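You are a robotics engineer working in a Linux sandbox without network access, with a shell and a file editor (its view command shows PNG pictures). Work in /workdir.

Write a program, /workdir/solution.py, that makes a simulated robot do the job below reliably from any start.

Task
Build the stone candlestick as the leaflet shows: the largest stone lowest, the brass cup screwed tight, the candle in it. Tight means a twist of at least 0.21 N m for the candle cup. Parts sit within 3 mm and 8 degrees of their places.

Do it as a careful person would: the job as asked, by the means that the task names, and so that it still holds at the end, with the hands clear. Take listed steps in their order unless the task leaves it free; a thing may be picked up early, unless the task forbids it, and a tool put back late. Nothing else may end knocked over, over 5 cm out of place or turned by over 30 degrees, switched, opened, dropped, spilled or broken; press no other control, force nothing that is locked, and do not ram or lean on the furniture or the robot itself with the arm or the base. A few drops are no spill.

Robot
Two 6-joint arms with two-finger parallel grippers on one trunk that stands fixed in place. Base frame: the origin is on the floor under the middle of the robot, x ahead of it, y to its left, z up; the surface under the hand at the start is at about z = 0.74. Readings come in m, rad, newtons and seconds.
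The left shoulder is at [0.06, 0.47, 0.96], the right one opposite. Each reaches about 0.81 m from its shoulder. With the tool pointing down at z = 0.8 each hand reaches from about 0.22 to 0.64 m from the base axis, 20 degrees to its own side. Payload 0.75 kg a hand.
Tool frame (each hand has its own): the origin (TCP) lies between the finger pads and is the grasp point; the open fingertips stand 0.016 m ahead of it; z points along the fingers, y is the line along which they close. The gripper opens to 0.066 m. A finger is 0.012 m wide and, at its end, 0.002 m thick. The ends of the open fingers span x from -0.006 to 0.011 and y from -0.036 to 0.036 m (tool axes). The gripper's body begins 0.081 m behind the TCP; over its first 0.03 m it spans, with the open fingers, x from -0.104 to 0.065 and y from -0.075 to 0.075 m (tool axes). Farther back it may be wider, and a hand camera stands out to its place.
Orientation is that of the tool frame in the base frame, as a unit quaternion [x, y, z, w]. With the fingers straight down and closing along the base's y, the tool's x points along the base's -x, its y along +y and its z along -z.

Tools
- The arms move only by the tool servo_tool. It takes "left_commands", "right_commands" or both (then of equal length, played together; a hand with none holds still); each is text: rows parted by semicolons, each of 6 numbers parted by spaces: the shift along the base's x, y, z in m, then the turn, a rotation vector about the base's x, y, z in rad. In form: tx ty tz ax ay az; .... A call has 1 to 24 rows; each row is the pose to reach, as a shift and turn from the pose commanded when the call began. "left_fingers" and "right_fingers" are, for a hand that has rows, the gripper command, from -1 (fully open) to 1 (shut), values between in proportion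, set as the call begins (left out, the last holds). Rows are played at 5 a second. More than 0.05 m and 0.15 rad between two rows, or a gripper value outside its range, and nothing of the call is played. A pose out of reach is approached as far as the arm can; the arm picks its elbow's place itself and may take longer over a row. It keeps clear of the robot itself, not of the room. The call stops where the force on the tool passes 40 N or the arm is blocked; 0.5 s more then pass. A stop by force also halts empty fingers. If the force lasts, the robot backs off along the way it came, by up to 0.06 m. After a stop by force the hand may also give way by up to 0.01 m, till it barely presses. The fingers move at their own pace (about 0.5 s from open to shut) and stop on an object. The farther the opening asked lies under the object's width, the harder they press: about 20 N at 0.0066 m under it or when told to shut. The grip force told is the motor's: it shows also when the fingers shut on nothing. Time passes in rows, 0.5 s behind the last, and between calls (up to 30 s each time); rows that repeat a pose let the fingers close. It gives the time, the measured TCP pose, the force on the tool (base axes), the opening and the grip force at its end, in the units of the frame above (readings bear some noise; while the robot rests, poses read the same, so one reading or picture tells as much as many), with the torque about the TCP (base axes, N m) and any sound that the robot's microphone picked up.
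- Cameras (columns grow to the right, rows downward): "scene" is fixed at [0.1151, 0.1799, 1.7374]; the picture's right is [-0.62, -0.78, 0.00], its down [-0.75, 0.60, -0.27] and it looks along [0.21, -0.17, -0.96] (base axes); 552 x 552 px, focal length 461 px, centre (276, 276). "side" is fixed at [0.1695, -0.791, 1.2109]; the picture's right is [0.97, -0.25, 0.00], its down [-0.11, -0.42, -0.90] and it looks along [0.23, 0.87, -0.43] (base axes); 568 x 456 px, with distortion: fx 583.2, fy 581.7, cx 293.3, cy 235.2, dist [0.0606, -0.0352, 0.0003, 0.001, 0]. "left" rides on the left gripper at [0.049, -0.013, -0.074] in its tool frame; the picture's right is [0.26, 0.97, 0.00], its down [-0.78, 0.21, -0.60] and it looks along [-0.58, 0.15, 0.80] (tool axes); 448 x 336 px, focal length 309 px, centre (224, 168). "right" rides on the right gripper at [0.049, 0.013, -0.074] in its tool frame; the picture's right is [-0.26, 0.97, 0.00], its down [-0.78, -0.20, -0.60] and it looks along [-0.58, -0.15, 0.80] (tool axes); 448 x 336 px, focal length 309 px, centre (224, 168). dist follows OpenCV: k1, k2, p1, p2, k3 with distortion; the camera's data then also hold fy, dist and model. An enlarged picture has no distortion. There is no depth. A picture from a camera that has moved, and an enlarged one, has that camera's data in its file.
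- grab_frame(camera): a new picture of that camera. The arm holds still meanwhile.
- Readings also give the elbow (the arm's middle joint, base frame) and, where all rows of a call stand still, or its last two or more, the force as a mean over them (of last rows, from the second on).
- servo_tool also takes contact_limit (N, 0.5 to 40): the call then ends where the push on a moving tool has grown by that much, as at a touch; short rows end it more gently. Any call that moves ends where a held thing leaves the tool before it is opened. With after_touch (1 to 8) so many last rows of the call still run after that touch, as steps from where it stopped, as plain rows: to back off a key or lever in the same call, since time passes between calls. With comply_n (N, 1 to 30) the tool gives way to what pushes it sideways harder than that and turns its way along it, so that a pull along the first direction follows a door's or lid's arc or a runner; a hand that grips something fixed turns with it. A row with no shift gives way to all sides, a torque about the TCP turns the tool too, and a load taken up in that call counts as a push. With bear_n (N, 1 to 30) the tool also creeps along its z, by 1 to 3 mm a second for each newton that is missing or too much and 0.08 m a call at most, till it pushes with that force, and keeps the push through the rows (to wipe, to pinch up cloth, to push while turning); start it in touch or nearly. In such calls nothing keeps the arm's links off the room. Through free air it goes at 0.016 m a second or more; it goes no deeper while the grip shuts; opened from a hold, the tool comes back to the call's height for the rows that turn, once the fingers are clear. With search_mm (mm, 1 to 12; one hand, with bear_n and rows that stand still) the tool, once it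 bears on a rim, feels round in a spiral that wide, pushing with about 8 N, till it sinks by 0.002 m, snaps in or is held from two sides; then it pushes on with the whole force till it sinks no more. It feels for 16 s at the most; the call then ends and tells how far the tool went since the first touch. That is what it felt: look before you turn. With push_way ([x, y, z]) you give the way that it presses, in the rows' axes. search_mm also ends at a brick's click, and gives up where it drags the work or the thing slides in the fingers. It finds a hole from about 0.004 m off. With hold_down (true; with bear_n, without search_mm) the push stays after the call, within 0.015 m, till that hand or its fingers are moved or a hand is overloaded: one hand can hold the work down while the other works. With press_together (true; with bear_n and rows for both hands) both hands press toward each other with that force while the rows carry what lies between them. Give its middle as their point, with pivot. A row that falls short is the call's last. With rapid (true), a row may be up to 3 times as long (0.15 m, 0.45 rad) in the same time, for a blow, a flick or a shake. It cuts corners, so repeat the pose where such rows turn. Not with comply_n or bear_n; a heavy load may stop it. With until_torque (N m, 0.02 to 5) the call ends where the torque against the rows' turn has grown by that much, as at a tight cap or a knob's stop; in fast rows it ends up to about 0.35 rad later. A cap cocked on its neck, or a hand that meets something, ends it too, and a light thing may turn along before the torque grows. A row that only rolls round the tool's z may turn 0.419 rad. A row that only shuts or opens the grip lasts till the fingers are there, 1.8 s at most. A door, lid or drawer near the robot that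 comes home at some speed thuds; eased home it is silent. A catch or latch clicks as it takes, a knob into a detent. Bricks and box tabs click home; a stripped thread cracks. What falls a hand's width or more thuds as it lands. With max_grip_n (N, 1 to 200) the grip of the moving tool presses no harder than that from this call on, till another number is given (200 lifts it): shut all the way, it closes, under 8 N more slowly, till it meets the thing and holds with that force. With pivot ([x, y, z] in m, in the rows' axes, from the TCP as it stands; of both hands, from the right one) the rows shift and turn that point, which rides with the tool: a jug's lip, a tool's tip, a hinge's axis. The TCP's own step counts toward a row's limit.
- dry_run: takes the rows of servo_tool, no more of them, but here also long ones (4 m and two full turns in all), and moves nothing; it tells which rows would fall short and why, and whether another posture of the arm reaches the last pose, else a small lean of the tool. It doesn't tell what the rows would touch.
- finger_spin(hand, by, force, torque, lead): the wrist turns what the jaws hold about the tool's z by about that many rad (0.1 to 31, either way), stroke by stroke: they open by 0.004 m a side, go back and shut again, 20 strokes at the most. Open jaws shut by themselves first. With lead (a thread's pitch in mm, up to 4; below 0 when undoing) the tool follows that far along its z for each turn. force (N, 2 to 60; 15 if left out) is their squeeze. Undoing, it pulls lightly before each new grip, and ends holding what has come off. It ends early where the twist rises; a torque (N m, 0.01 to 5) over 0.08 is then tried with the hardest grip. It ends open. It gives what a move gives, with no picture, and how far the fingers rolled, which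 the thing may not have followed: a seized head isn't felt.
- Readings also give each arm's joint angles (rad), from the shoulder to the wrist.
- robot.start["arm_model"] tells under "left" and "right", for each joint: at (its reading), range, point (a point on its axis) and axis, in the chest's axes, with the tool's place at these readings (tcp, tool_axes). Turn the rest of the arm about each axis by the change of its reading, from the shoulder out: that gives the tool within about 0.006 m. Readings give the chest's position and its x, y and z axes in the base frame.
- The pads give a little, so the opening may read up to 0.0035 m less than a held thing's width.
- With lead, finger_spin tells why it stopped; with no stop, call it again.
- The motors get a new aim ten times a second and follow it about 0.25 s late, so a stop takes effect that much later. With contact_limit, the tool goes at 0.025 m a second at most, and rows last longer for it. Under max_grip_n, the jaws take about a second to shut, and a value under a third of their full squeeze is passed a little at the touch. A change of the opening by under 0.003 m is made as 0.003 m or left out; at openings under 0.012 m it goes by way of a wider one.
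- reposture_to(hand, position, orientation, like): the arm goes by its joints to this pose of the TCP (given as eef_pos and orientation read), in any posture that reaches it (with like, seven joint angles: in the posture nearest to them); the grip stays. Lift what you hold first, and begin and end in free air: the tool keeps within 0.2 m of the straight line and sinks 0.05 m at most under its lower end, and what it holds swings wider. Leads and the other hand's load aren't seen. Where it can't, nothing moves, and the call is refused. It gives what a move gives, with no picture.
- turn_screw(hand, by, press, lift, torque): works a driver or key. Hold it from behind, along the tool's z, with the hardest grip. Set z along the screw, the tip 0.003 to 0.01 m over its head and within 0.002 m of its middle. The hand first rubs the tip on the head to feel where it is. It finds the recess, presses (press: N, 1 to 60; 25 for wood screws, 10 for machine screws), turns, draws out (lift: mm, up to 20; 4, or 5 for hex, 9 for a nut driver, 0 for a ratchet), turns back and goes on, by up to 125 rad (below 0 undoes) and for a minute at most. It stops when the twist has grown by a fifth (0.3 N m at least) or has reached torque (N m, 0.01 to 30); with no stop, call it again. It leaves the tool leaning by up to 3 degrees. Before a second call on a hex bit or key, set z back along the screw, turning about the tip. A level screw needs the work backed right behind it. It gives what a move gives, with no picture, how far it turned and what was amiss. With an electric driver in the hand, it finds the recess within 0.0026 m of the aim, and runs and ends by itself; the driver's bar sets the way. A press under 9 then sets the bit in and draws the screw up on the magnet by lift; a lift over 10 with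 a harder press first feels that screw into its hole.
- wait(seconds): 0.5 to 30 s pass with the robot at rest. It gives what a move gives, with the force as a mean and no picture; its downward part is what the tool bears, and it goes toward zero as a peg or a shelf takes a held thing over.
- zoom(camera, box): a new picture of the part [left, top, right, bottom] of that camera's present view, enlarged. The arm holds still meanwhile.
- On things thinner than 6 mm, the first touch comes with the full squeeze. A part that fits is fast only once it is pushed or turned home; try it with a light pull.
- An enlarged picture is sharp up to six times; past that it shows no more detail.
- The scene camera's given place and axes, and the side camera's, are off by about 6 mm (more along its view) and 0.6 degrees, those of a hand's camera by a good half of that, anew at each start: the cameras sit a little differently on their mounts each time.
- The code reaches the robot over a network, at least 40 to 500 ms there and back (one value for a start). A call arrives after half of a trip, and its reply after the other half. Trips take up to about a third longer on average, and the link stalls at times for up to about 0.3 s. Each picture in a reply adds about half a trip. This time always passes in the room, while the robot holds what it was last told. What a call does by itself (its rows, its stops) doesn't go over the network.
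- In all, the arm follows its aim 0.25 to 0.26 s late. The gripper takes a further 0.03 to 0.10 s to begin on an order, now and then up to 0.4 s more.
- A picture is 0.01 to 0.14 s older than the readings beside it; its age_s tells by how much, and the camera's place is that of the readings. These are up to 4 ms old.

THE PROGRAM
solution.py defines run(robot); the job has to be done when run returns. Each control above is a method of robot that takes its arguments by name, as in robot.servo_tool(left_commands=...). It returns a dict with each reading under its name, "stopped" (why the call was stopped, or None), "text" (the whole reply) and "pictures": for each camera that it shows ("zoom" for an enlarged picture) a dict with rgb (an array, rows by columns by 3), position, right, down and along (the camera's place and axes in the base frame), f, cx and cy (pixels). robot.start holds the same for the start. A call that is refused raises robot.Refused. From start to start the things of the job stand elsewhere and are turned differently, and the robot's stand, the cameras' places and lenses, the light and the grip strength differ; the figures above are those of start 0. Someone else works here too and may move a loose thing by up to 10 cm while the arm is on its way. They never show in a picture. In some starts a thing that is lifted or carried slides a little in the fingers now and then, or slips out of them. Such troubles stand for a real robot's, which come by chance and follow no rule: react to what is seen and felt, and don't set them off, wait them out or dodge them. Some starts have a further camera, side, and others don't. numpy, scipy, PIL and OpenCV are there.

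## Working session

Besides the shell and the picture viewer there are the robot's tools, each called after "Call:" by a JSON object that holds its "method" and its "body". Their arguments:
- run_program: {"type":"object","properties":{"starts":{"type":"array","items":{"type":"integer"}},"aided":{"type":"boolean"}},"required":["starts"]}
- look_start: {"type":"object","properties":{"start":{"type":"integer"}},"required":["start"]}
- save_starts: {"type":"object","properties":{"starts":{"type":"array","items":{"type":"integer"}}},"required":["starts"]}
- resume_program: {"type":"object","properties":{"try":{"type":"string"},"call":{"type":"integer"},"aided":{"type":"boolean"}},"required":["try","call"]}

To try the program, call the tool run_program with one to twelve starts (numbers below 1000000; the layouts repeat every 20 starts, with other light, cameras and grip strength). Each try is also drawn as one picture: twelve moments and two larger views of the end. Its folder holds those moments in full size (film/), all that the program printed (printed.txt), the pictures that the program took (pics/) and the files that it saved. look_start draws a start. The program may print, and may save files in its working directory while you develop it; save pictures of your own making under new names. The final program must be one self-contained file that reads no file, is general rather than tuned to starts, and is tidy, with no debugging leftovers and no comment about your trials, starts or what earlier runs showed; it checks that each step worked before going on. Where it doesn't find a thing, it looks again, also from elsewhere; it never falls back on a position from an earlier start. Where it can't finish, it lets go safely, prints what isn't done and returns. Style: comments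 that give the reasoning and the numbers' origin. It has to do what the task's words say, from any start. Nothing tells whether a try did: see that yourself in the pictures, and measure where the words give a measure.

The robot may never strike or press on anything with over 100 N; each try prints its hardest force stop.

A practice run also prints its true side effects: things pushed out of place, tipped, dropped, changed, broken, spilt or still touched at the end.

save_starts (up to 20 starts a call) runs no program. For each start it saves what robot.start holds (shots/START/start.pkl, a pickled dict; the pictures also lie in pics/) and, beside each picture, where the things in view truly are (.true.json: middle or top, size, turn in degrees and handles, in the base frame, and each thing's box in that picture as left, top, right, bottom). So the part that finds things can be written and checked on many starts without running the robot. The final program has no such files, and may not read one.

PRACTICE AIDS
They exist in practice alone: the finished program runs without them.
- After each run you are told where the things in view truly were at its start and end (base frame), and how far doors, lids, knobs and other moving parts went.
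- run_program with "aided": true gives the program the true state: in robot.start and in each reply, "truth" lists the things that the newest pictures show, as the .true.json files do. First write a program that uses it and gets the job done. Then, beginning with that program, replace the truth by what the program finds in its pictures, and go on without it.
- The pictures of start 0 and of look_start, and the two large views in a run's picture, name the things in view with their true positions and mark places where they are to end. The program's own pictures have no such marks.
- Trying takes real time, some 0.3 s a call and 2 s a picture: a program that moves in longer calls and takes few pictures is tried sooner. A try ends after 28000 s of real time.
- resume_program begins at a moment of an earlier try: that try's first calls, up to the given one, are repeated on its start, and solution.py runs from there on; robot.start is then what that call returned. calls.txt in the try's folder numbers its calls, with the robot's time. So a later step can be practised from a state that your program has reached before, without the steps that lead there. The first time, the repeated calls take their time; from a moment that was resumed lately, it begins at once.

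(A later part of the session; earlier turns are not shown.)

```bash
cd /workdir && cat src/g_job.py | head -420
```

```text
# ------------------------------------------------------------------------------------------------- the job
WOUND = 2.4         # how far the wrist rolls either way in a stroke; its stops are at 3
# Twists in N m.  The task asks for 0.21, and the wrist's own friction reads as up to 0.05.  The pads slip at 0.3
# to 0.5, and from 0.4 on the plinth is apt to turn along.
SNUG, TIGHT, FIRM = 0.12, 0.29, 0.4


class Job:
    def __init__(self, robot):
        self.robot, self.scene = robot, Scene(robot)
        self.plinth, self.parts = self.scene.plinth, self.scene.parts
        self.cup, self.candle = self.parts[-2:]
        self.left, self.right = self.arms = [Arm(robot, side, self.scene) for side in ("left", "right")]
        self.left.other, self.right.other = self.right, self.left
        self.gauged = {}                # for each arm, where the plinth stood when it was gauged
        self.tight = False

    # ---- the stack

    def seat(self, part):
        """The height of a part's foot when it is in place."""
        return TABLE + PLINTH_TOP + sum(lower.rise for lower in self.parts[:self.parts.index(part)])

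    def entry(self, part):
        """The height of its foot when it first meets the rod, or the candle's when it meets the cup."""
        return self.seat(self.cup) + 2 * self.cup.half[2] if part is self.candle else TABLE + ROD_TOP

    def on_axis(self, part, foot, yaw=0.0):
        """A part's pose, upright on the rod's axis, with its foot at this height."""
        return frame([*self.plinth.pose[:2, 3], foot + part.half[2]], turn(z=yaw))

    def started(self, part):
        """Whether a part is on the rod, or the candle in the cup, though maybe not yet home."""
        return part.pose is not None and norm(part.pose[:2, 3] - self.plinth.pose[:2, 3]) < 0.005

    def seating(self, arm, part, grip):
        """The cost of putting a part on with this grip, and the best heading for it.  Where the hand has no room
        to follow it all the way, it may slide the last bit by itself; that costs the more, the longer it is."""
        tool, obstacles, gap = inverse(grip), self.scene.obstacles(part), opening(part, grip)
        straight = arm.bearing(self.plinth.pose[:3, 3]) - heading(tool @ frame(axes=DOWN))
        for short, extra in ((0.002, 0), (0.008, 2), (0.025, 5)):
            feet = self.entry(part) + 0.02, min(self.seat(part) + short, self.entry(part) - 0.005)
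            cost, yaw = least((0.5 * abs(yaw - straight) + effort(
                arm, [self.on_axis(part, foot, yaw) @ tool for foot in feet], gap, obstacles), yaw)
                for yaw in straight + np.array([0, -0.4, 0.4, -0.9, 0.9, np.pi]))
            if np.isfinite(cost):
                break
        return cost + extra, yaw

    # ---- watching

    def posts(self, arm):
        """Two places from where an idle arm sees the rod, from the front and from its own side; the nearer one
        first.  At 0.38 m and more its hand stays clear of the other one's over the rod."""
        aim, obstacles, posts = self.plinth.pose[:3, 3] + UP * 0.1, self.scene.obstacles(), []
        for facing in (0.6, 1.85):
            poses = [(abs(pitch - 0.45) + 2 * abs(off) + 0.42 - distance,
                      aimed(arm, aim, distance, turn(z=-arm.outward * (facing + off)) @ turn(y=-pitch) @ DOWN))
                     for pitch in (0.45, 0.3) for off in (0, -0.2, 0.2, -0.45, 0.45) for distance in (0.42, 0.38)]
            posts.append(least((cost + effort(arm, [pose], WIDE_OPEN, obstacles, 0.02), pose) for cost, pose in poses))
        posts = [pose for cost, pose in posts if np.isfinite(cost)]
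        if not posts:
            raise Trouble(f"the {arm.side} hand has no place to watch the rod from")
        return sorted(posts, key=lambda pose: norm(pose[:3, 3] - arm.pose[:3, 3]))

    def stand_by(self, arm, busy):
        """Has an arm wait at a post, or further off if the other one has work to do near that."""
        posts = [post for post in self.posts(arm) if norm(post[:2, 3] - busy[:2]) > 0.25] if arm in self.gauged else []
        if posts:
            arm.stand(posts[0])
        else:
            arm.park()

    def watch(self, watcher):
        """A view of the whole candlestick.  The plinth in it sets the view right, and shows if it was nudged."""
        plinth, worker = self.plinth, watcher.other
        top = ROD_TOP + 0.05 + 0.08 * self.cup.built
        view = watcher.look(carry(plinth.pose, np.vstack([plinth.shape.corners, 0.05 * ring(4) + UP * top])))
        if norm(worker.pose[:2, 3] - plinth.pose[:2, 3]) < 0.1:
            worker.hide_in(view)
        covers = [carry(worker.pose @ worker.grip if part is worker.held else part.pose, part.skin)
                  for part in self.parts if part is worker.held or self.started(part)]
        fit = Fit(plinth.shape, plinth.pose, [view.without(*covers)], [0.003] * 3 + [0.004, 0.004, 0.05], 0.006)
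        trace('  watch', round(fit.match, 2), st(plinth.pose, fit.pose))  # dev
        if fit.match < 0.5:
            keep('plinth', view, fit=fit.pose)  # dev
            raise Trouble("the plinth is not where it was")
        # Up to 3 mm, what a gauged arm sees amiss may be its own error.
        slip = (fit.pose[:3, 3] - plinth.pose[:3, 3]) * [1, 1, 0]
        self.scene.move_plinth(frame(plinth.pose[:3, 3] + slip * (norm(slip) > 0.003), turn(z=heading(fit.pose))))
        view.pose = plinth.pose @ inverse(fit.pose) @ view.pose
        return view

    def close_up(self, watcher):
        """An enlarged view of the other hand's load over the rod's tip or the cup, and set right by that."""
        worker, whole = watcher.other, self.watch(watcher)
        shape, pose = Rod(max(self.plinth.shape.built, ROD_TOP - 0.04), 0.001), self.plinth.pose
        if worker.held is self.candle:
            shape, pose = self.cup.shape, self.on_axis(self.cup, self.seat(self.cup))
        load, mouth = carry(worker.pose @ worker.grip, worker.held.skin), np.r_[pose[:2, 3], self.entry(worker.held)]
        view = watcher.look(np.vstack([load, mouth - UP * 0.03]))
        view.pose = whole.pose
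        worker.hide_in(view)
        fit = Fit(shape, pose, [view.without(load)], [0.001, 0.001] + [0.0001] * 4, 0.0015)
        across = unit(np.cross(UP, mouth - view.eye))
        trace('  tip', round(fit.match, 2), mm((fit.pose - pose)[:3, 3] @ across))  # dev
        if fit.match > 0.4:
            view.pose = shifted(view.pose, across * ((pose - fit.pose)[:3, 3] @ across))
        return view

    def sight(self, arm):
        """By how much a held part's foot is not where its own hand's camera and the arm's reading have it.  The
        other hand's camera measures that from two sides, with the rod in the same pictures."""
        part, views, foot = arm.held, [], -UP * arm.held.half[2]
        for post in self.posts(arm.other):
            arm.other.stand(post)
            views.append(self.close_up(arm.other))
            keep('side', views[-1], part=part.name, fit=arm.pose @ arm.grip)  # dev
            views[-1].pose = inverse(arm.pose) @ views[-1].pose
        in_hand(arm)
        fit = Fit(part.shape, arm.grip, views, [0.0015] * 3 + [0.008] * 3, 0.004, PLAY / 2)
        error = carry(arm.pose @ fit.pose, foot) - carry(arm.pose @ arm.grip, foot)
        trace('  sight', np.round(fit.matches, 2), 'error', mm(error), st(arm.grip, fit.pose), 'foot', mm(carry(arm.pose @ fit.pose, foot) - self.plinth.pose[:3, 3] - UP * (self.entry(part) - TABLE)), 'lean', np.degrees(lean(arm.pose @ fit.pose)).round(1))  # dev
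        return error * (fit.match > 0.5)

    def on_rod(self, part, watcher):
        """Whether a part is seen on the rod's axis.  If it is as low and as level as the task wants, with a third
        of the allowance to spare, it counts as built."""
        view, best = self.watch(watcher), None
        wood, seat = wood_tone(view), self.seat(part)
        yaws = [heading(part.pose)] if self.started(part) else []
        yaws += list(np.arange(8) * np.pi / 4) if isinstance(part.shape, Stone) else [0.0]
        tilt = 0.02 if isinstance(part.shape, Stone) else 0.006
        for foot, yaw in itertools.product(np.arange(seat, self.entry(part), 0.004), yaws):
            fit = part.rate(Fit(part.shape, self.on_axis(part, foot, yaw), [view],
                                [0.0004, 0.0004, 0.002, tilt, tilt, 0.2], 0.003, PLAY / 2), view, wood)
            if best is None or fit.match + fit.merit > best.match + best.merit:
                best = fit
            if best.merit > 0.7:
                break
        proud = best.pose[2, 3] - part.half[2] - seat
        trace('  on rod', part.name, round(best.match, 2), round(best.merit, 2), st(self.on_axis(part, seat, yaws[0]), best.pose))  # dev
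        keep('placed', view, part=part.name, fit=best.pose)  # dev
        if best.match + best.merit < 0.85:
            return False
        part.pose = best.pose
        part.built = proud < 0.002 and lean(best.pose) < 0.095 and (self.tight or part is not self.cup)
        if part.built:
            self.plinth.shape.built = min(seat + 2 * part.half[2] - TABLE, ROD_TOP)
        return True

    # ---- fetching

    def best_hold(self, part, onward=True):
        """The cost, arm and grip for taking a part; with onward, one that also puts it on is much preferred."""
        obstacles, seatings, best = self.scene.obstacles(part), {}, None
        for (cost, slant, grip), arm in itertools.product(holds(part), self.arms):
            if best and cost > best[0]:
                break
            tool, gap = part.pose @ inverse(grip), opening(part, grip)
            if arm.strain(tool) >= 1:
                continue
            # Beside a board's edge the fingertips may have to stay higher; 6 mm of that still leaves them a bite.
            lift = above_ground(arm, tool, gap)
            tool = shifted(tool, UP * lift)
            cost += 200 * lift + effort(arm, [shifted(tool, UP * height) for height in (0, 0.02, 0.04)], gap, obstacles)
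            if np.isfinite(cost) and lift < 0.006:
                grip = inverse(tool) @ part.pose
                if onward and (arm, slant) not in seatings:
                    seatings[arm, slant] = min(self.seating(arm, part, grip)[0], 10)
                twist = abs(wrap(heading(tool @ frame(axes=DOWN)) - arm.bearing(tool[:3, 3])))
                best = least(filter(None, [best, (cost + 0.1 * twist + seatings.get((arm, slant), 0), arm, grip)]))
        return best

    def pick(self, part, onward=True):
        """Takes a part from where it lies and returns the arm that holds it."""
        hold = self.best_hold(part, onward)
        arm = hold[1] if hold else min(self.arms, key=lambda each: norm(each.chain.shoulder - part.pose[:3, 3]))
        for _ in range(5):
            if arm not in self.gauged:
                self.gauge(arm)
            self.stand_by(arm.other, part.pose[:3, 3])
            examine(arm, part)
            hold = self.best_hold(part, onward)
            if hold is None:
                self.rake(arm, part)
            elif hold[1] is not arm:
                arm = hold[1]
            else:
                trace(' take', part.name, arm.side, 'cost', round(hold[0], 2), 'slant', np.degrees(lean(inverse(hold[2]) @ frame(axes=DOWN))).round())  # dev
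                grasp(arm, part, hold[2])
                # Pegs and the candle's ring hold a part for the first 20 mm, so those go slowly and straight up.
                arm.rise(0.03, 0.004)
                in_hand(arm)
                return arm
        raise Trouble(f"no hand can take the {part.name} where it lies")

    def rake(self, arm, part):
        """Draws a part that no hand can take 45 mm over free ground, with both fingertips behind it."""
        scene, middle, skin = self.scene, part.pose[:3, 3], carry(part.pose, part.skin)
        obstacles, gap, choices = scene.obstacles(part), 1.1 * part.half[1], []
        taken = grown(scene.taken(part) | ~scene.ground, 0.003) & ~grown(scene.footprint(part), 0.006)
        for way, facing, pitch, behind in itertools.product(ring(16), (1, -1), (0, 0.3, 0.6, -0.3), (0.006, 0.016)):
            goal = cells_within(skin + 0.045 * way)
            if (cells_within(np.vstack([skin, skin + 0.045 * way])) & taken).any():
                continue
            axes = turn(z=np.arctan2(*facing * way[1::-1])) @ turn(y=-pitch) @ DOWN
            tips = middle + way * (((skin - middle) @ way).min() - behind - 0.005)
            path = tips + np.outer(np.linspace(0, behind + 0.047, 8), way)
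            path[:, 2] = scene.floor(path).max() + 0.005
            start, end = (frame(place - axes @ Fingers.tip.mean(0), axes) for place in path[[0, -1]])
            if path[0, 2] < middle[2] + 0.004:
                # It had best end on level ground, in easy reach, and not have to climb a board's edge.
                floors = scene.floor(GRID[goal])
                cost = (effort(arm, [start, shifted(start, UP * 0.03)], gap, np.vstack([obstacles, skin]))
                        + effort(arm, [end], gap, obstacles) + 20 * behind + 300 * floors.std()
                        + 100 * max(floors.max() - skin[:, 2].min(), 0)
                        + 10 * abs(norm(middle[:2] + 0.045 * way[:2] - arm.chain.shoulder[:2]) - 0.45))
                choices.append((cost + 0.3 * scene.random.random(), start, end, way))
        cost, start, end, way = least(choices) or [np.inf] * 4
        if not np.isfinite(cost):
            raise Trouble(f"no hand can take the {part.name} where it lies")
        trace(' rake', part.name, round(cost, 1), way)  # dev
        arm.travel(shifted(start, UP * 0.04), 0.004, gap)
        arm.land(shifted(start, UP * 0.025), PAD, 0.002, 4)
        arm.settle(start[2, 3])
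        arm.steer(end, 0.006, 2, stride=0.004)
        arm.steer(shifted(arm.pose, UP * 0.04 - 0.005 * way), 0.01)
        part.pose, part.handled = shifted(part.pose, 0.045 * way), True

    def gauge(self, arm):
        self.gauged.pop(arm, None)
        arm.other.park()
        misses = gauge(arm)
        trace('gauge', arm.side, misses, np.degrees(arm.errors.values[:6]))  # dev
        self.gauged[arm] = self.plinth.pose

    def resting_place(self, arm, keep_clear):
        """A pose for the held part on free, level ground, from where it can be taken to the rod."""
        part, scene = arm.held, self.scene
        taken = scene.taken(part) | keep_clear
        level = ~grown(scene.boards, 0.7 * part.half[0] + 0.006) | ~grown(~scene.boards, 0.7 * part.half[0] + 0.006)
        free = level & ~grown(taken, part.half[0] + 0.015) & ~grown(~scene.ground, part.half[0] + 0.03)
        # The best place is near, neither cramped nor at full stretch, and leaves the hand room on every side.
        costs = (norm(GRID - arm.pose[:2, 3]) + 3 * np.abs(norm(GRID - arm.chain.shoulder[:2]) - 0.48)
                 + 3 * disc_mean(taken | ~scene.ground, 0.1) + np.where(free & (GRID[..., 0] > 0.28), 0, np.inf))
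        obstacles, gap, choices = scene.obstacles(part), opening(part, arm.grip), []
        while np.isfinite(costs.min()) and (len(choices) < 4 or least(choices)[0] > 10 and len(choices) < 60):
            spot = GRID[np.unravel_index(costs.argmin(), costs.shape)]
            cost, costs[norm(GRID - spot) < 0.05] = costs.min(), np.inf
            straight = arm.bearing(np.r_[spot, 0]) - heading(inverse(arm.grip) @ frame(axes=DOWN))
            for off in (0, -0.8, 0.8, -1.57, 1.57, np.pi):
                part.pose = frame([*spot, scene.floor(spot) + part.half[2]], turn(z=straight + off))
                tool = part.pose @ inverse(arm.grip)
                lift = above_ground(arm, tool, gap)
                here = effort(arm, [shifted(tool, UP * (lift + height)) for height in (0.001, 0.03)], gap, obstacles)
                if np.isfinite(here):
                    choices.append((cost + here + 0.2 * abs(off) + 100 * lift + (self.best_hold(part) or [20])[0],
                                    part.pose))
                    if not isinstance(part.shape, Stone):
                        break
        part.pose = None
        if not choices:
            raise Trouble(f"there is no room to put the {part.name} down")
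        trace(' put down', part.name, mm(least(choices)[1][:3, 3]), 'cost', round(least(choices)[0], 1), len(choices))  # dev
        return least(choices)[1]

    def put_down(self, arm, keep_clear=False):
        part, rest, short = arm.held, self.resting_place(arm, keep_clear), 0.0
        self.stand_by(arm.other, rest[:3, 3])
        arm.travel(shifted(rest @ inverse(arm.grip), UP * 0.035), 0.008)
        try:
            in_hand(arm)
        except Trouble:
            if not arm.held:
                raise
            short = 0.008       # it is not known how far the part hangs out of the fingers
        tool = rest @ inverse(arm.grip)
        tool = shifted(tool, UP * (above_ground(arm, tool, opening(part, arm.grip)) + short))
        arm.land(shifted(tool, UP * 0.008), PAD, 0.003, 3)
        # 1.5 mm too far: the soft joints make that a touch of 1 N.
        arm.sink(arm.pose[2, 3] - tool[2, 3] + 0.0015, 0.002)
        release(arm)
        part.pose[2, 3] = rest[2, 3]

    def fetch(self, part):
        """Gets a part into a hand in such a way that it can be put on, by way of another place if need be."""
        for _ in range(3):
            arm = self.pick(part)
            if np.isfinite(self.seating(arm, part, arm.grip)[0]):
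                return arm
            self.put_down(arm)
        raise Trouble(f"no hand can bring the {part.name} to the rod")

    # ---- the plinth

    def good_spot(self):
        """Where the plinth should stand, the strip that it sweeps on its way there, and the stones in that.

        The cup is spun with the tool upright, which an arm can do to 0.56 m from its shoulder; the other parts
        go on with the hand slanted, to 0.66 m.  The cup and the other fittings lie on the right.
        """
        plinth, scene = self.plinth, self.scene
        near, far = (norm(GRID - arm.chain.shoulder[:2]) for arm in (self.right, self.left))
        costs = (np.maximum(near - 0.535, 0) / 0.02) ** 2 + (np.maximum(far - 0.6, 0) / 0.05) ** 2
        here = plinth.pose[:2, 3]
        loose = [part for part in self.parts if not part.built and part.pose is not None]
        prints, walls = [scene.footprint(part) for part in loose], grown(scene.boards | ~scene.ground, 0.006)
        corners = carry(plinth.pose, plinth.shape.corners * 1.06)
        walls &= ~grown(cells_within(corners), 0.008)
        choices = [(costs[cell_of(here)] - 1, here, None, [])]
        for spot in GRID[::5, ::5][(costs < costs[cell_of(here)] - 1)[::5, ::5] & (costs < 6)[::5, ::5]]:
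            moved = corners + np.r_[spot - here, 0]
            strip = cells_within(np.vstack([corners, moved]))
            if spot[0] > 0.33 and not (strip & walls).any():
                strip = grown(strip, 0.008) | grown(cells_within(moved), 0.025)
                blocking = [part for part, cells in zip(loose, prints) if (cells & strip).any()]
                if all(isinstance(part.shape, Stone) for part in blocking):
                    choices.append((costs[cell_of(spot)] + 3 * norm(spot - here) + 0.7 * len(blocking),
                                    spot, strip, blocking))
        return least(choices)[1:]

    def slide(self, spot):
        """Draws the plinth along the table by its rod, held low so that it does not tip."""
        plinth, obstacles = self.plinth, self.scene.obstacles(self.plinth)
        height = max(0.065, plinth.shape.built + 0.015)

        def tools(arm, pitch):
            axes = turn(z=arm.bearing(plinth.pose[:3, 3])) @ turn(y=-pitch) @ DOWN
            first = frame(plinth.pose[:3, 3] + UP * height, axes)
            return [shifted(first, np.r_[spot - plinth.pose[:2, 3], 0] * share) for share in (0, 0.5, 1)]

        cost, arm, pitch = least((effort(arm, tools(arm, pitch), 0.03, obstacles) + abs(pitch - 0.6), arm, pitch)
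                                 for arm in self.arms for pitch in (0.6, 0.7, 0.8))
        trace('slide', arm.side, round(cost, 2), pitch, mm(plinth.pose[:2, 3]), mm(spot))  # dev
        if not np.isfinite(cost):
            raise Trouble("no hand can draw the plinth nearer")
        if arm not in self.gauged:
            self.gauge(arm)
        arm.other.park()
        start, _, end = tools(arm, pitch)
        back = -0.06 * unit(start[:3, 2] * [1, 1, 0]) + UP * 0.02
        arm.travel(shifted(start, back), gap=WIDE_OPEN)
        view = arm.look()
        fit = Fit(plinth.shape, plinth.pose, [view], plinth.doubt(0.003, 0.003), 0.005)
        trace(' rod', round(fit.match, 2), st(plinth.pose, fit.pose))  # dev
        keep('rod', view, fit=fit.pose)  # dev
        if fit.match < 0.4:
            raise Trouble("the plinth is not where it was")
        arm.steer(start, 0.002, stride=0.008)
        arm.fingers(0.0)
        trace(' gap', mm(arm.gap))  # dev
        held = 0.003 < arm.gap < 0.012
        if held:
            arm.steer(end, 0.005, 2, stride=0.005)
        arm.fingers(WIDE_OPEN)
        arm.steer(shifted(arm.pose, back), 0.008)
        self.scene.move_plinth(shifted(plinth.pose, np.r_[spot - plinth.pose[:2, 3], 0] * held))
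        self.look_round()

    def prepare(self):
        """Has the plinth within reach of both arms, and both gauged on it where it now stands."""
        # With more than two stones on, the rod can only be held so high up that the plinth would tip.
        for _ in range(0 if self.parts[2].built else 8):
            spot, strip, blocking = self.good_spot()
            if strip is not None: trace('spot', mm(spot), [part.name for part in blocking])  # dev
            if blocking:
                self.put_down(self.pick(blocking[0], onward=False), strip)
            elif strip is not None:
                self.slide(spot)
            else:
                break
        for arm in self.arms:
            if arm not in self.gauged or (norm(self.gauged[arm][:3, 3] - self.plinth.pose[:3, 3]) > 0.03
                                          and not self.parts[0].built):
                self.gauge(arm)

    def look_round(self):
        """Parks the arms and finds everything anew."""
        for arm in self.arms:
            arm.park()
        self.scene.survey(self.left.held or self.right.held)
        trace('survey', mm(self.plinth.pose[:2, 3]) if self.plinth.pose is not None else '', 'missing', [part.name for part in [self.plinth] + self.parts if part.pose is None])  # dev

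    # ---- building

    def start_on(self, arm, aside):
        """One try at getting the held part onto the rod's tip, or the candle into the cup's mouth."""
        part, entry, foot = arm.held, self.entry(arm.held), -UP * arm.held.half[2]
        cost, yaw = self.seating(arm, part, arm.grip)
        if not np.isfinite(cost):
            raise Trouble(f"the {part.name} has turned too far in the fingers")

        def tool(height):
            return self.on_axis(part, entry + height, yaw) @ inverse(arm.grip)

        def off():
            return carry(in_hand(arm), foot) + error - [*self.plinth.pose[:2, 3], entry]

        if norm(step_between(arm.pose, tool(0))[[0, 1, 5]] * [1, 1, 0.1]) > 0.02:
            arm.travel(tool(0.035), 0.008)
            in_hand(arm)
        arm.land(tool(0.016), carry(arm.grip, foot), 0.003, 2)
        error = self.sight(arm)
        # The chamfers of the rod and the hole forgive 1.3 mm; the look after landing shows if the part has slid.
        for _ in range(3):
            arm.land(shifted(tool(0.005), aside - error), carry(arm.grip, foot), 0.0006, 8)
            here = off()
            if norm((here - aside)[:2]) < 0.0009:
                break
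        trace('  over', mm(here))  # dev
        # Going 7 mm too far is a push of 5 N if the hole is missed; more would wrench the part round.
        arm.sink(here[2] + 0.007, 0.001)
        here = off()
        trace('  started', mm(here), 'hand', mm(arm.pose[2, 3]))  # dev
        if here[2] < -0.002 and norm(here[:2]) < 0.006:
            return True
        trace('  missed')  # dev
```

```bash
cd /workdir && sed -n 420,565p src/g_job.py; cat src/f_hand.py src/e_gauge.py
```

```text
        trace('  missed')  # dev
        keep('side', self.watch(arm.other), part=part.name, fit=arm.pose @ arm.grip)  # dev
        arm.rise(0.02, 0.006)
        return False

    def lower(self, arm):
        """Leads a part down to its place, or as near as the hand has room."""
        part, obstacles = arm.held, self.scene.obstacles(arm.held)

        def way():
            depths = np.arange((arm.pose @ arm.grip)[2, 3] - part.half[2] - self.seat(part), 0, -0.002)
            return next((depth for depth in depths if arm.room(
                shifted(arm.pose, -UP * depth), opening(part, arm.grip), obstacles) > 0.001), 0.0)

        left = way()
        arm.sink(left + 0.002, 0.004)
        # If it binds on the way, the arm is left pressing.  A wiggle frees it; it is sent deeper only while that helps.
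        for attempt in range(4):
            in_hand(arm)
            before, left = left, way()
            trace('  lower', mm(left), 'of', mm((arm.pose @ arm.grip)[2, 3] - part.half[2] - self.seat(part)))  # dev
            if left < 0.003 or (attempt > 1 and left > before - 0.002):
                return
            arm.wiggle(min(left, 0.008) * (attempt > 0))

    def stroke(self, arm):
        """Turns the held cup on by one roll of the wrist, and tells whether that has made it tight."""
        # The axis has to be the commanded one, so that no other joint is asked to move.
        roll = np.r_[0, 0, 0, arm.relax()[:3, 2]]
        for _ in range(2):
            reply = arm.servo(np.outer(np.linspace(0, WOUND - 0.1, 18)[1:], roll), until_torque=SNUG)
            trace('   roll', np.round(arm.chain.angles(arm.reading)[5], 2), 'at', mm(arm.pose[:3, 3] - self.plinth.pose[:3, 3]), 'lean', np.degrees(lean(arm.pose @ frame(axes=DOWN))).round(1), 'T', round(-arm.reading[:3, 2] @ reply[arm.side + '_ft_torque'], 2), 'gap', mm(arm.gap))  # dev
            if reply["stopped"]:
                break
        else:
            return False
        # That stop overshoots and then draws back, which loosens the cup again.  So the rest goes in short steps,
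        # as far as the pads can turn it.
        twists = []
        while len(twists) < 20 and max(twists, default=0) < FIRM:
            reply = arm.servo(np.outer((0.012, 0.025), roll))
            twists.append(-arm.reading[:3, 2] @ reply[arm.side + "_ft_torque"])
        trace('  twists', np.round(twists, 2))  # dev
        return max(twists) > TIGHT

    def screw(self):
        """Turns the cup down until it is tight.  It is taken afresh for each stroke, within 1 mm of the wrist's
        axis: turned off centre, it would rock the plinth and make it walk."""
        cup = self.cup
        for _ in range(10):
            tools = [(arm, frame(cup.pose[:3, 3] + UP * (cup.hold + PAD[2]),
                                 turn(z=arm.bearing(cup.pose[:3, 3]) + WOUND) @ DOWN)) for arm in self.arms]
            arm, tool = min(tools, key=lambda each: each[0].strain(each[1]))
            if arm.strain(tool) >= 1:
                raise Trouble("no hand reaches the cup to turn it")
            arm.other.stand(self.posts(arm.other)[0])
            grasp(arm, cup, inverse(tool) @ cup.pose, 0.001)
            try:
                self.tight = self.stroke(arm)
            finally:
                release(arm)
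            cup.pose = frame(cup.pose[:3, 3])
            if self.tight:
                break
        return arm

    def put_on(self, part):
        """Takes a part to its place, lets go, and looks whether it is there."""
        if not self.started(part):
            self.prepare()
            arm = self.fetch(part)
            arm.other.stand(self.posts(arm.other)[0])
            if not any(self.start_on(arm, aside) for aside in np.vstack([np.zeros((2, 3)), 0.001 * ring(4)])):
                raise Trouble(f"the {part.name} does not go on")
        elif part is self.cup:
            arm = self.screw()
        else:
            hold = self.best_hold(part)
            if hold is None:
                raise Trouble(f"no hand can take the {part.name} where it has stuck")
            _, arm, grip = hold
            arm.other.stand(self.posts(arm.other)[0])
            grasp(arm, part, grip)
        try:
            if part is not self.cup:
                self.lower(arm)
        finally:
            release(arm, self.entry(part))
        if not self.on_rod(part, arm.other):
            raise Trouble(f"the {part.name} is not on the rod")

    def hunt(self, part):
        """Looks for a part with the hands' cameras, over the whole table, beginning at the plinth."""
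        spots = [np.array([x, y, TABLE]) for x in (0.33, 0.53) for y in (-0.42, -0.14, 0.14, 0.42)]
        for spot in sorted(spots, key=lambda each: norm(each - self.plinth.pose[:3, 3])):
            arm = self.left if spot[1] > 0 else self.right
            arm.other.park()
            for pose in viewpoints(arm, spot, 1, (0.36, 0.44), 0.5, TABLE + 0.2, lambda each: each[:2, 2]):
                arm.travel(pose, 0.02, WIDE_OPEN)
                view = arm.look()
                keep('hunt', view)  # dev
                fit = part.find(Look([view]), WORK_AREA)
                if fit:
                    part.place(fit.pose)
                    return
        raise Trouble(f"the {part.name} is not to be found")

    def recover(self, part):
        """After a trouble: the hands free and out of the way, and everything found anew."""
        for arm in self.arms:
            if not arm.held and arm.gap < 0.015:        # they may have shut on the rod
                arm.fingers(0.03)
        self.look_round()
        for arm in self.arms:
            if arm.held:
                self.put_down(arm)
                return
        if part.handled and self.right in self.gauged:
            self.right.stand(self.posts(self.right)[0])
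            self.on_rod(part, self.right)

    def build(self):
        troubled = False
        self.look_round()
        for part in self.parts:
            if part.built: continue  # dev
            trace('==', part.name)  # dev
            checkpoint(self)  # dev
            for _ in range(8):
                try:
                    if troubled:
                        self.recover(part)
                    troubled = False
                    if part.pose is None:
                        self.hunt(part)
                    if not part.built:
                        self.put_on(part)
                except Trouble as trouble:
                    trace('TROUBLE', trouble)  # dev
                    troubled = True
                if part.built:
                    break
            else:
                raise Trouble(f"the {part.name} could not be put in its place")
        for arm in self.arms:
            arm.park()


# ------------------------------------------------------------------------------------------------- taking hold
PAD = np.array([0.003, 0.0, 0.004])     # where a part is met, in the tool's frame: 12 mm behind the fingertips
PLAY = 0.0004                           # what is left of an arm's errors once it is gauged


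def waist(part, closing):
    """For fingers that close along this line in a part's frame: the middle between the points where they meet
    it, its width there, and how far these points are from lying opposite one another."""
    ends = np.outer([1, -1], unit(closing * [1, 1, 0]))
    width = part.shape.reach(ends).sum()
    if not isinstance(part.shape, Stone):
        return UP * part.hold, width, 0.0
    touches = part.shape.touch(ends)
    return touches.mean(0), width, norm(np.cross(touches[0] - touches[1], ends[0]))


def opening(part, grip):
    return min(waist(part, grip[1, :3])[1] + 0.013, WIDE_OPEN)


def holds(part):
    """The ways to hold a part, cheapest first: a cost, the hand's slant, and the part's pose in the tool's frame.
    A pitch above 0 lowers the camera's side of the hand.  A stone may be taken with a roll as well."""
    rolls, choices = (0, -0.15, 0.15, -0.3, 0.3) if isinstance(part.shape, Stone) else (0,), []
    for closing in np.arange(16) * np.pi / 8:
        middle, width, skew = waist(part, turn(z=closing)[:, 0])
        # Both points of touch have to lie on the pads, and the open fingers need 4 mm a side.
        if skew > 0.01 or width > WIDE_OPEN - 0.008:
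            continue
        for pitch, roll in itertools.product((0, 0.15, 0.3, 0.45, 0.6, 0.8, -0.2, -0.4, -0.8), rolls):
            axes = turn(z=closing - np.pi / 2) @ turn(y=-pitch) @ turn(x=roll) @ DOWN
            # A part may slide, so it is held as deep as it allows.
            tool = frame(middle - axes @ PAD, axes)
            low = carry(tool, np.vstack(Fingers(width).wedges(0)))[:, 2].min() + part.half[2] + part.dip
            cost = 2 * pitch ** 2 + 5 * abs(roll) + 200 * skew + 100 * (width - 2 * part.half[1])
            choices.append((cost, (pitch, roll), inverse(shifted(tool, axes[:, 2] * max(-low, 0) / axes[2, 2]))))
    return sorted(choices, key=lambda choice: choice[0])


def effort(arm, poses, gap, obstacles, least_room=0.001):
    """A cost for passing through some tool poses, from the joints' strain and the want of room; or infinity."""
    strain = max(arm.strain(pose) for pose in poses)
    room = min(arm.room(pose, gap, obstacles) for pose in poses) if strain < 1 else 0
    return 1.5 * strain ** 2 + least_room / room if room > least_room else np.inf


def above_ground(arm, tool, gap):
    """How far a tool pose has to be raised for the fingertips to clear what the part lies on."""
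    return max(0.0014 - arm.room(tool, gap, np.zeros((0, 3))), 0)


def examine(arm, part):
    """Two close views from different sides give a part's place, its tilt, and which way round a stone lies.
    If it has been moved but is still in sight, it is looked at again where it now is."""
    ways = [np.eye(3)]
    if isinstance(part.shape, Stone) or part.handled:
        ways += [turn(*tilt) for tilt in 0.25 * ring(4)]
    if isinstance(part.shape, Stone):
        ways = [turn(z=a) @ turn(x=b) @ way for way in ways for a in (0, np.pi) for b in (0, np.pi)[:1 + part.handled]]
    for _ in range(2):
        views = []
        for pose in viewpoints(arm, part.pose[:3, 3], 2, (0.17, 0.22), 0.7, part.pose[2, 3] + 0.06,
                               lambda pose: pose[:3, :3] @ arm.errors.mount[:3, 2]):
            arm.travel(pose, 0.02, WIDE_OPEN)
            views.append(arm.look())
        if not views:
            raise Trouble(f"the {part.name} lies where no hand can look at it")
        fit = max((Fit(part.shape, part.pose @ frame(axes=way), views, part.doubt(0.006, 0.004), 0.01, PLAY)
                   for way in ways), key=lambda each: each.match)
        trace('  examine', part.name, np.round(fit.matches, 2), st(part.pose, fit.pose), 'at', mm(fit.pose[:3, 3]), 'lean', np.degrees(lean(fit.pose)).round())  # dev
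        for view in views: keep('exam', view, part=part.name, fit=fit.pose)  # dev
        if min(fit.matches) > 0.5:
            part.place(fit.pose)
            return
        fit = part.find(Look(views), norm(GRID - part.pose[:2, 3]) < 0.05)
        if not fit:
            break
        part.place(fit.pose)
    raise Trouble(f"the {part.name} is not where it was")


def grasp(arm, part, grip, across=0.0025):
    """Comes down on a part, looking again on the way, and grips it.  The hand is put right while the fingertips
    are still above the part, and from there it goes straight down."""
    def miss():
        view = arm.look()
        fit = Fit(part.shape, part.pose, [view], [0.002, 0.002, 0.0007, 0.01, 0.01, 0.05], 0.004, PLAY / 4)
        trace('  near', round(fit.match, 2), st(part.pose, fit.pose), 'pad', mm(carry(inverse(arm.pose) @ fit.pose @ inverse(grip), PAD) - PAD))  # dev
        keep('near', view, part=part.name, fit=fit.pose)  # dev
        if fit.match < 0.4:
            raise Trouble(f"the {part.name} is not where it was")
        part.pose = fit.pose
        return carry(part.pose @ inverse(grip), PAD) - carry(arm.pose, PAD)

    tips = carry(part.pose @ inverse(grip), Fingers.tip)[:, 2].min()
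    over = carry(part.pose, part.skin)[:, 2].max() + 0.002 - tips
    arm.travel(shifted(part.pose @ inverse(grip), UP * (over + 0.01)), 0.008, opening(part, grip))
    miss()
    # The closing fingers push the part to their middle; across them it stays where it is.
    allowed, ahead = np.array([across, 0.003, 0.003]), np.zeros(3)
    for attempt in range(4):
        target = part.pose @ inverse(grip)
        arm.land(shifted(target, UP * over + ahead), PAD, max(across / 2, 0.0007), 6)
        landed = carry(arm.pose, PAD) - ahead
        arm.settle(target[2, 3])
        # On the way down the hand strays by up to 2 mm, and much the same each time.
        ahead += (landed - carry(arm.pose, PAD)) * [1, 1, 0] / (attempt + 1)
        if (np.abs(miss() @ arm.pose[:3, :3]) < allowed * (1 + attempt / 3)).all():
            break
    else:
        raise Trouble(f"the fingers do not get round the {part.name}")
    grip = inverse(arm.pose) @ part.pose
    middle = carry(grip, waist(part, grip[1, :3])[0])
    trace('  waist in tool', mm(middle))  # dev
    arm.held, arm.grip, part.pose, part.handled = part, shifted(grip, [0, -middle[1], 0]), None, True
    arm.fingers(0.0)


def in_hand(arm):
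    """Measures how the part sits in the fingers.  Held at two points it may slide, or pivot about their line."""
    part = arm.held
    middle, width, _ = waist(part, arm.grip[1, :3])
    if arm.gap < width - 0.01:
        raise arm.lost()
    view, pivot, best = arm.look(), frame(carry(arm.grip, middle)), None
    for angle, slide in itertools.product((0, -0.15, 0.15, -0.3, 0.3, -0.5, 0.5), (0, 0.005, 0.01, -0.005)):
        guess = view.tool @ pivot @ frame(axes=turn(y=angle)) @ inverse(pivot) @ arm.grip
        fit = Fit(part.shape, shifted(guess, -UP * slide), [view], [0.0015] * 3 + [0.06] * 3, 0.003, PLAY / 4)
        best = fit if best is None or fit.match > best.match + 0.03 else best
        if best.match > 0.85:
            break
    trace('  in hand', round(best.match, 2), st(arm.grip, inverse(view.tool) @ best.pose), 'gap', mm(arm.gap))  # dev
    keep('held', view, part=part.name, fit=best.pose)  # dev
    if best.match < 0.4:
        raise Trouble(f"the {part.name} does not sit in the fingers as it should")
    arm.grip = inverse(view.tool) @ best.pose
    return best.pose


def release(arm, top=0.0):
    """Opens the fingers, leaves the part where it is, and rises clear of it and of a top at some height."""
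    part = arm.held
    if part:
        part.pose, arm.held = arm.pose @ arm.grip, None
        arm.fingers(opening(part, arm.grip))
        arm.rise(max(top, part.pose[2, 3] + part.half[2]) + 0.035 - arm.pose[2, 3], 0.01)


# ------------------------------------------------------------------------------------------------- gauging an arm

def aimed(arm, point, distance, axes):
    """The tool's pose with these axes that has a point in the middle of the camera's picture."""
    return frame(point - axes @ carry(arm.errors.mount, UP * distance), axes)


def viewpoints(arm, aim, count, distances, swing, lowest, trait):
    """Tool poses from which the camera sees a point, as unlike in some trait as the arm's reach allows.  They are
    drawn by chance, so a second try looks from elsewhere."""
    obstacles, random, poses = arm.scene.obstacles(), arm.scene.random, []
    for _ in range(80 * count):
        axes = turn(*random.uniform(-0.45, 0.45, 2)) @ turn(z=arm.bearing(aim) + random.uniform(-swing, swing)) @ DOWN
        pose = aimed(arm, aim, random.uniform(*distances), axes)
        if pose[2, 3] > lowest and arm.strain(pose) < 0.8:
            poses.append(pose)
    traits, chosen = np.array([trait(pose) for pose in poses]), []
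    apart = 9 + norm(traits - traits.mean(0)) if poses else np.zeros(0)
    while len(chosen) < count and apart.max(initial=0) > 0:
        index = apart.argmax()
        if arm.room(poses[index], WIDE_OPEN, obstacles) > 0.03:
            chosen.append(poses[index])
            apart = np.minimum(apart, norm(traits - traits[index]))
        apart[index] = 0
    return sorted(chosen, key=lambda pose: arm.chain.angles(pose)[5])


def sight_plinth(plinth, view):
    """The plinth as one picture shows it, when the camera's own pose may be degrees off.  The block is fitted
    first.  That leaves the tilt unsure by a degree or two, so the rod is tried at several."""
    found = plinth.search(Look([view]), norm(GRID - plinth.pose[:2, 3]) < 0.08, loose=True)
    if found is None:
        return None
    doubt, middle = [0.02] * 3 + [0.1] * 3, frame(UP * 0.02)
    block = Fit(Plinth(ROD_TOP), squared(found.pose, plinth.pose), [view], doubt, 0.004).pose
    return max((Fit(plinth.shape, block @ middle @ frame(axes=turn(*tilt)) @ inverse(middle), [view], doubt, 0.002)
                for tilt in np.vstack([np.zeros(3), 0.02 * ring(6)])), key=lambda fit: fit.match)


def gauge(arm):
    """Finds the arm's errors from pictures of the plinth, which has to stand still through all of them."""
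    scene, plinth = arm.scene, arm.scene.plinth
    before, sightings, views = plinth.pose, [], []
    # The hand stays 6 cm over the rod's tip, in case the plinth is moved meanwhile.
    for pose in viewpoints(arm, plinth.pose[:3, 3] + UP * 0.05, 6, (0.24, 0.34), 1.5, TABLE + ROD_TOP + 0.06,
                           lambda pose: arm.chain.angles(pose) * [2, 2, 1, 1.5, 1.5, 0.7]):
        arm.travel(pose, 0.02, WIDE_OPEN)
        view = arm.look()
        views.append(View(dict(rgb=view.rgb, f=view.focal, cx=view.centre[0], cy=view.centre[1]), arm.errors.mount))
        keep('gauge', view, fit=plinth.pose)  # dev
        fit = sight_plinth(plinth, view)
        if fit and fit.match > 0.6:
            sightings.append((view.reading, view.pose, fit))
    arm.park()
    scene.find_plinth(Look(scene.tiles()))
    if norm(plinth.pose[:3, 3] - before[:3, 3]) > 0.003:
        raise Trouble("the plinth was moved while the arm was gauged")
    fingers = Fit(Fingers(arm.gap), np.eye(4), views, [0.004] * 3 + [0.008] * 3, 0.008)
    while len(sightings) >= 4 and fingers.match > 0.6:
        errors, misses = arm.errors.fitted(fingers, sightings, before)
        if misses.max() < 5:        # in standard deviations; a good sighting has 1 to 3
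            arm.errors = errors
            return misses
        sightings.pop(misses.argmax())
    raise Trouble(f"the {arm.side} camera's pictures of the plinth do not agree")
```

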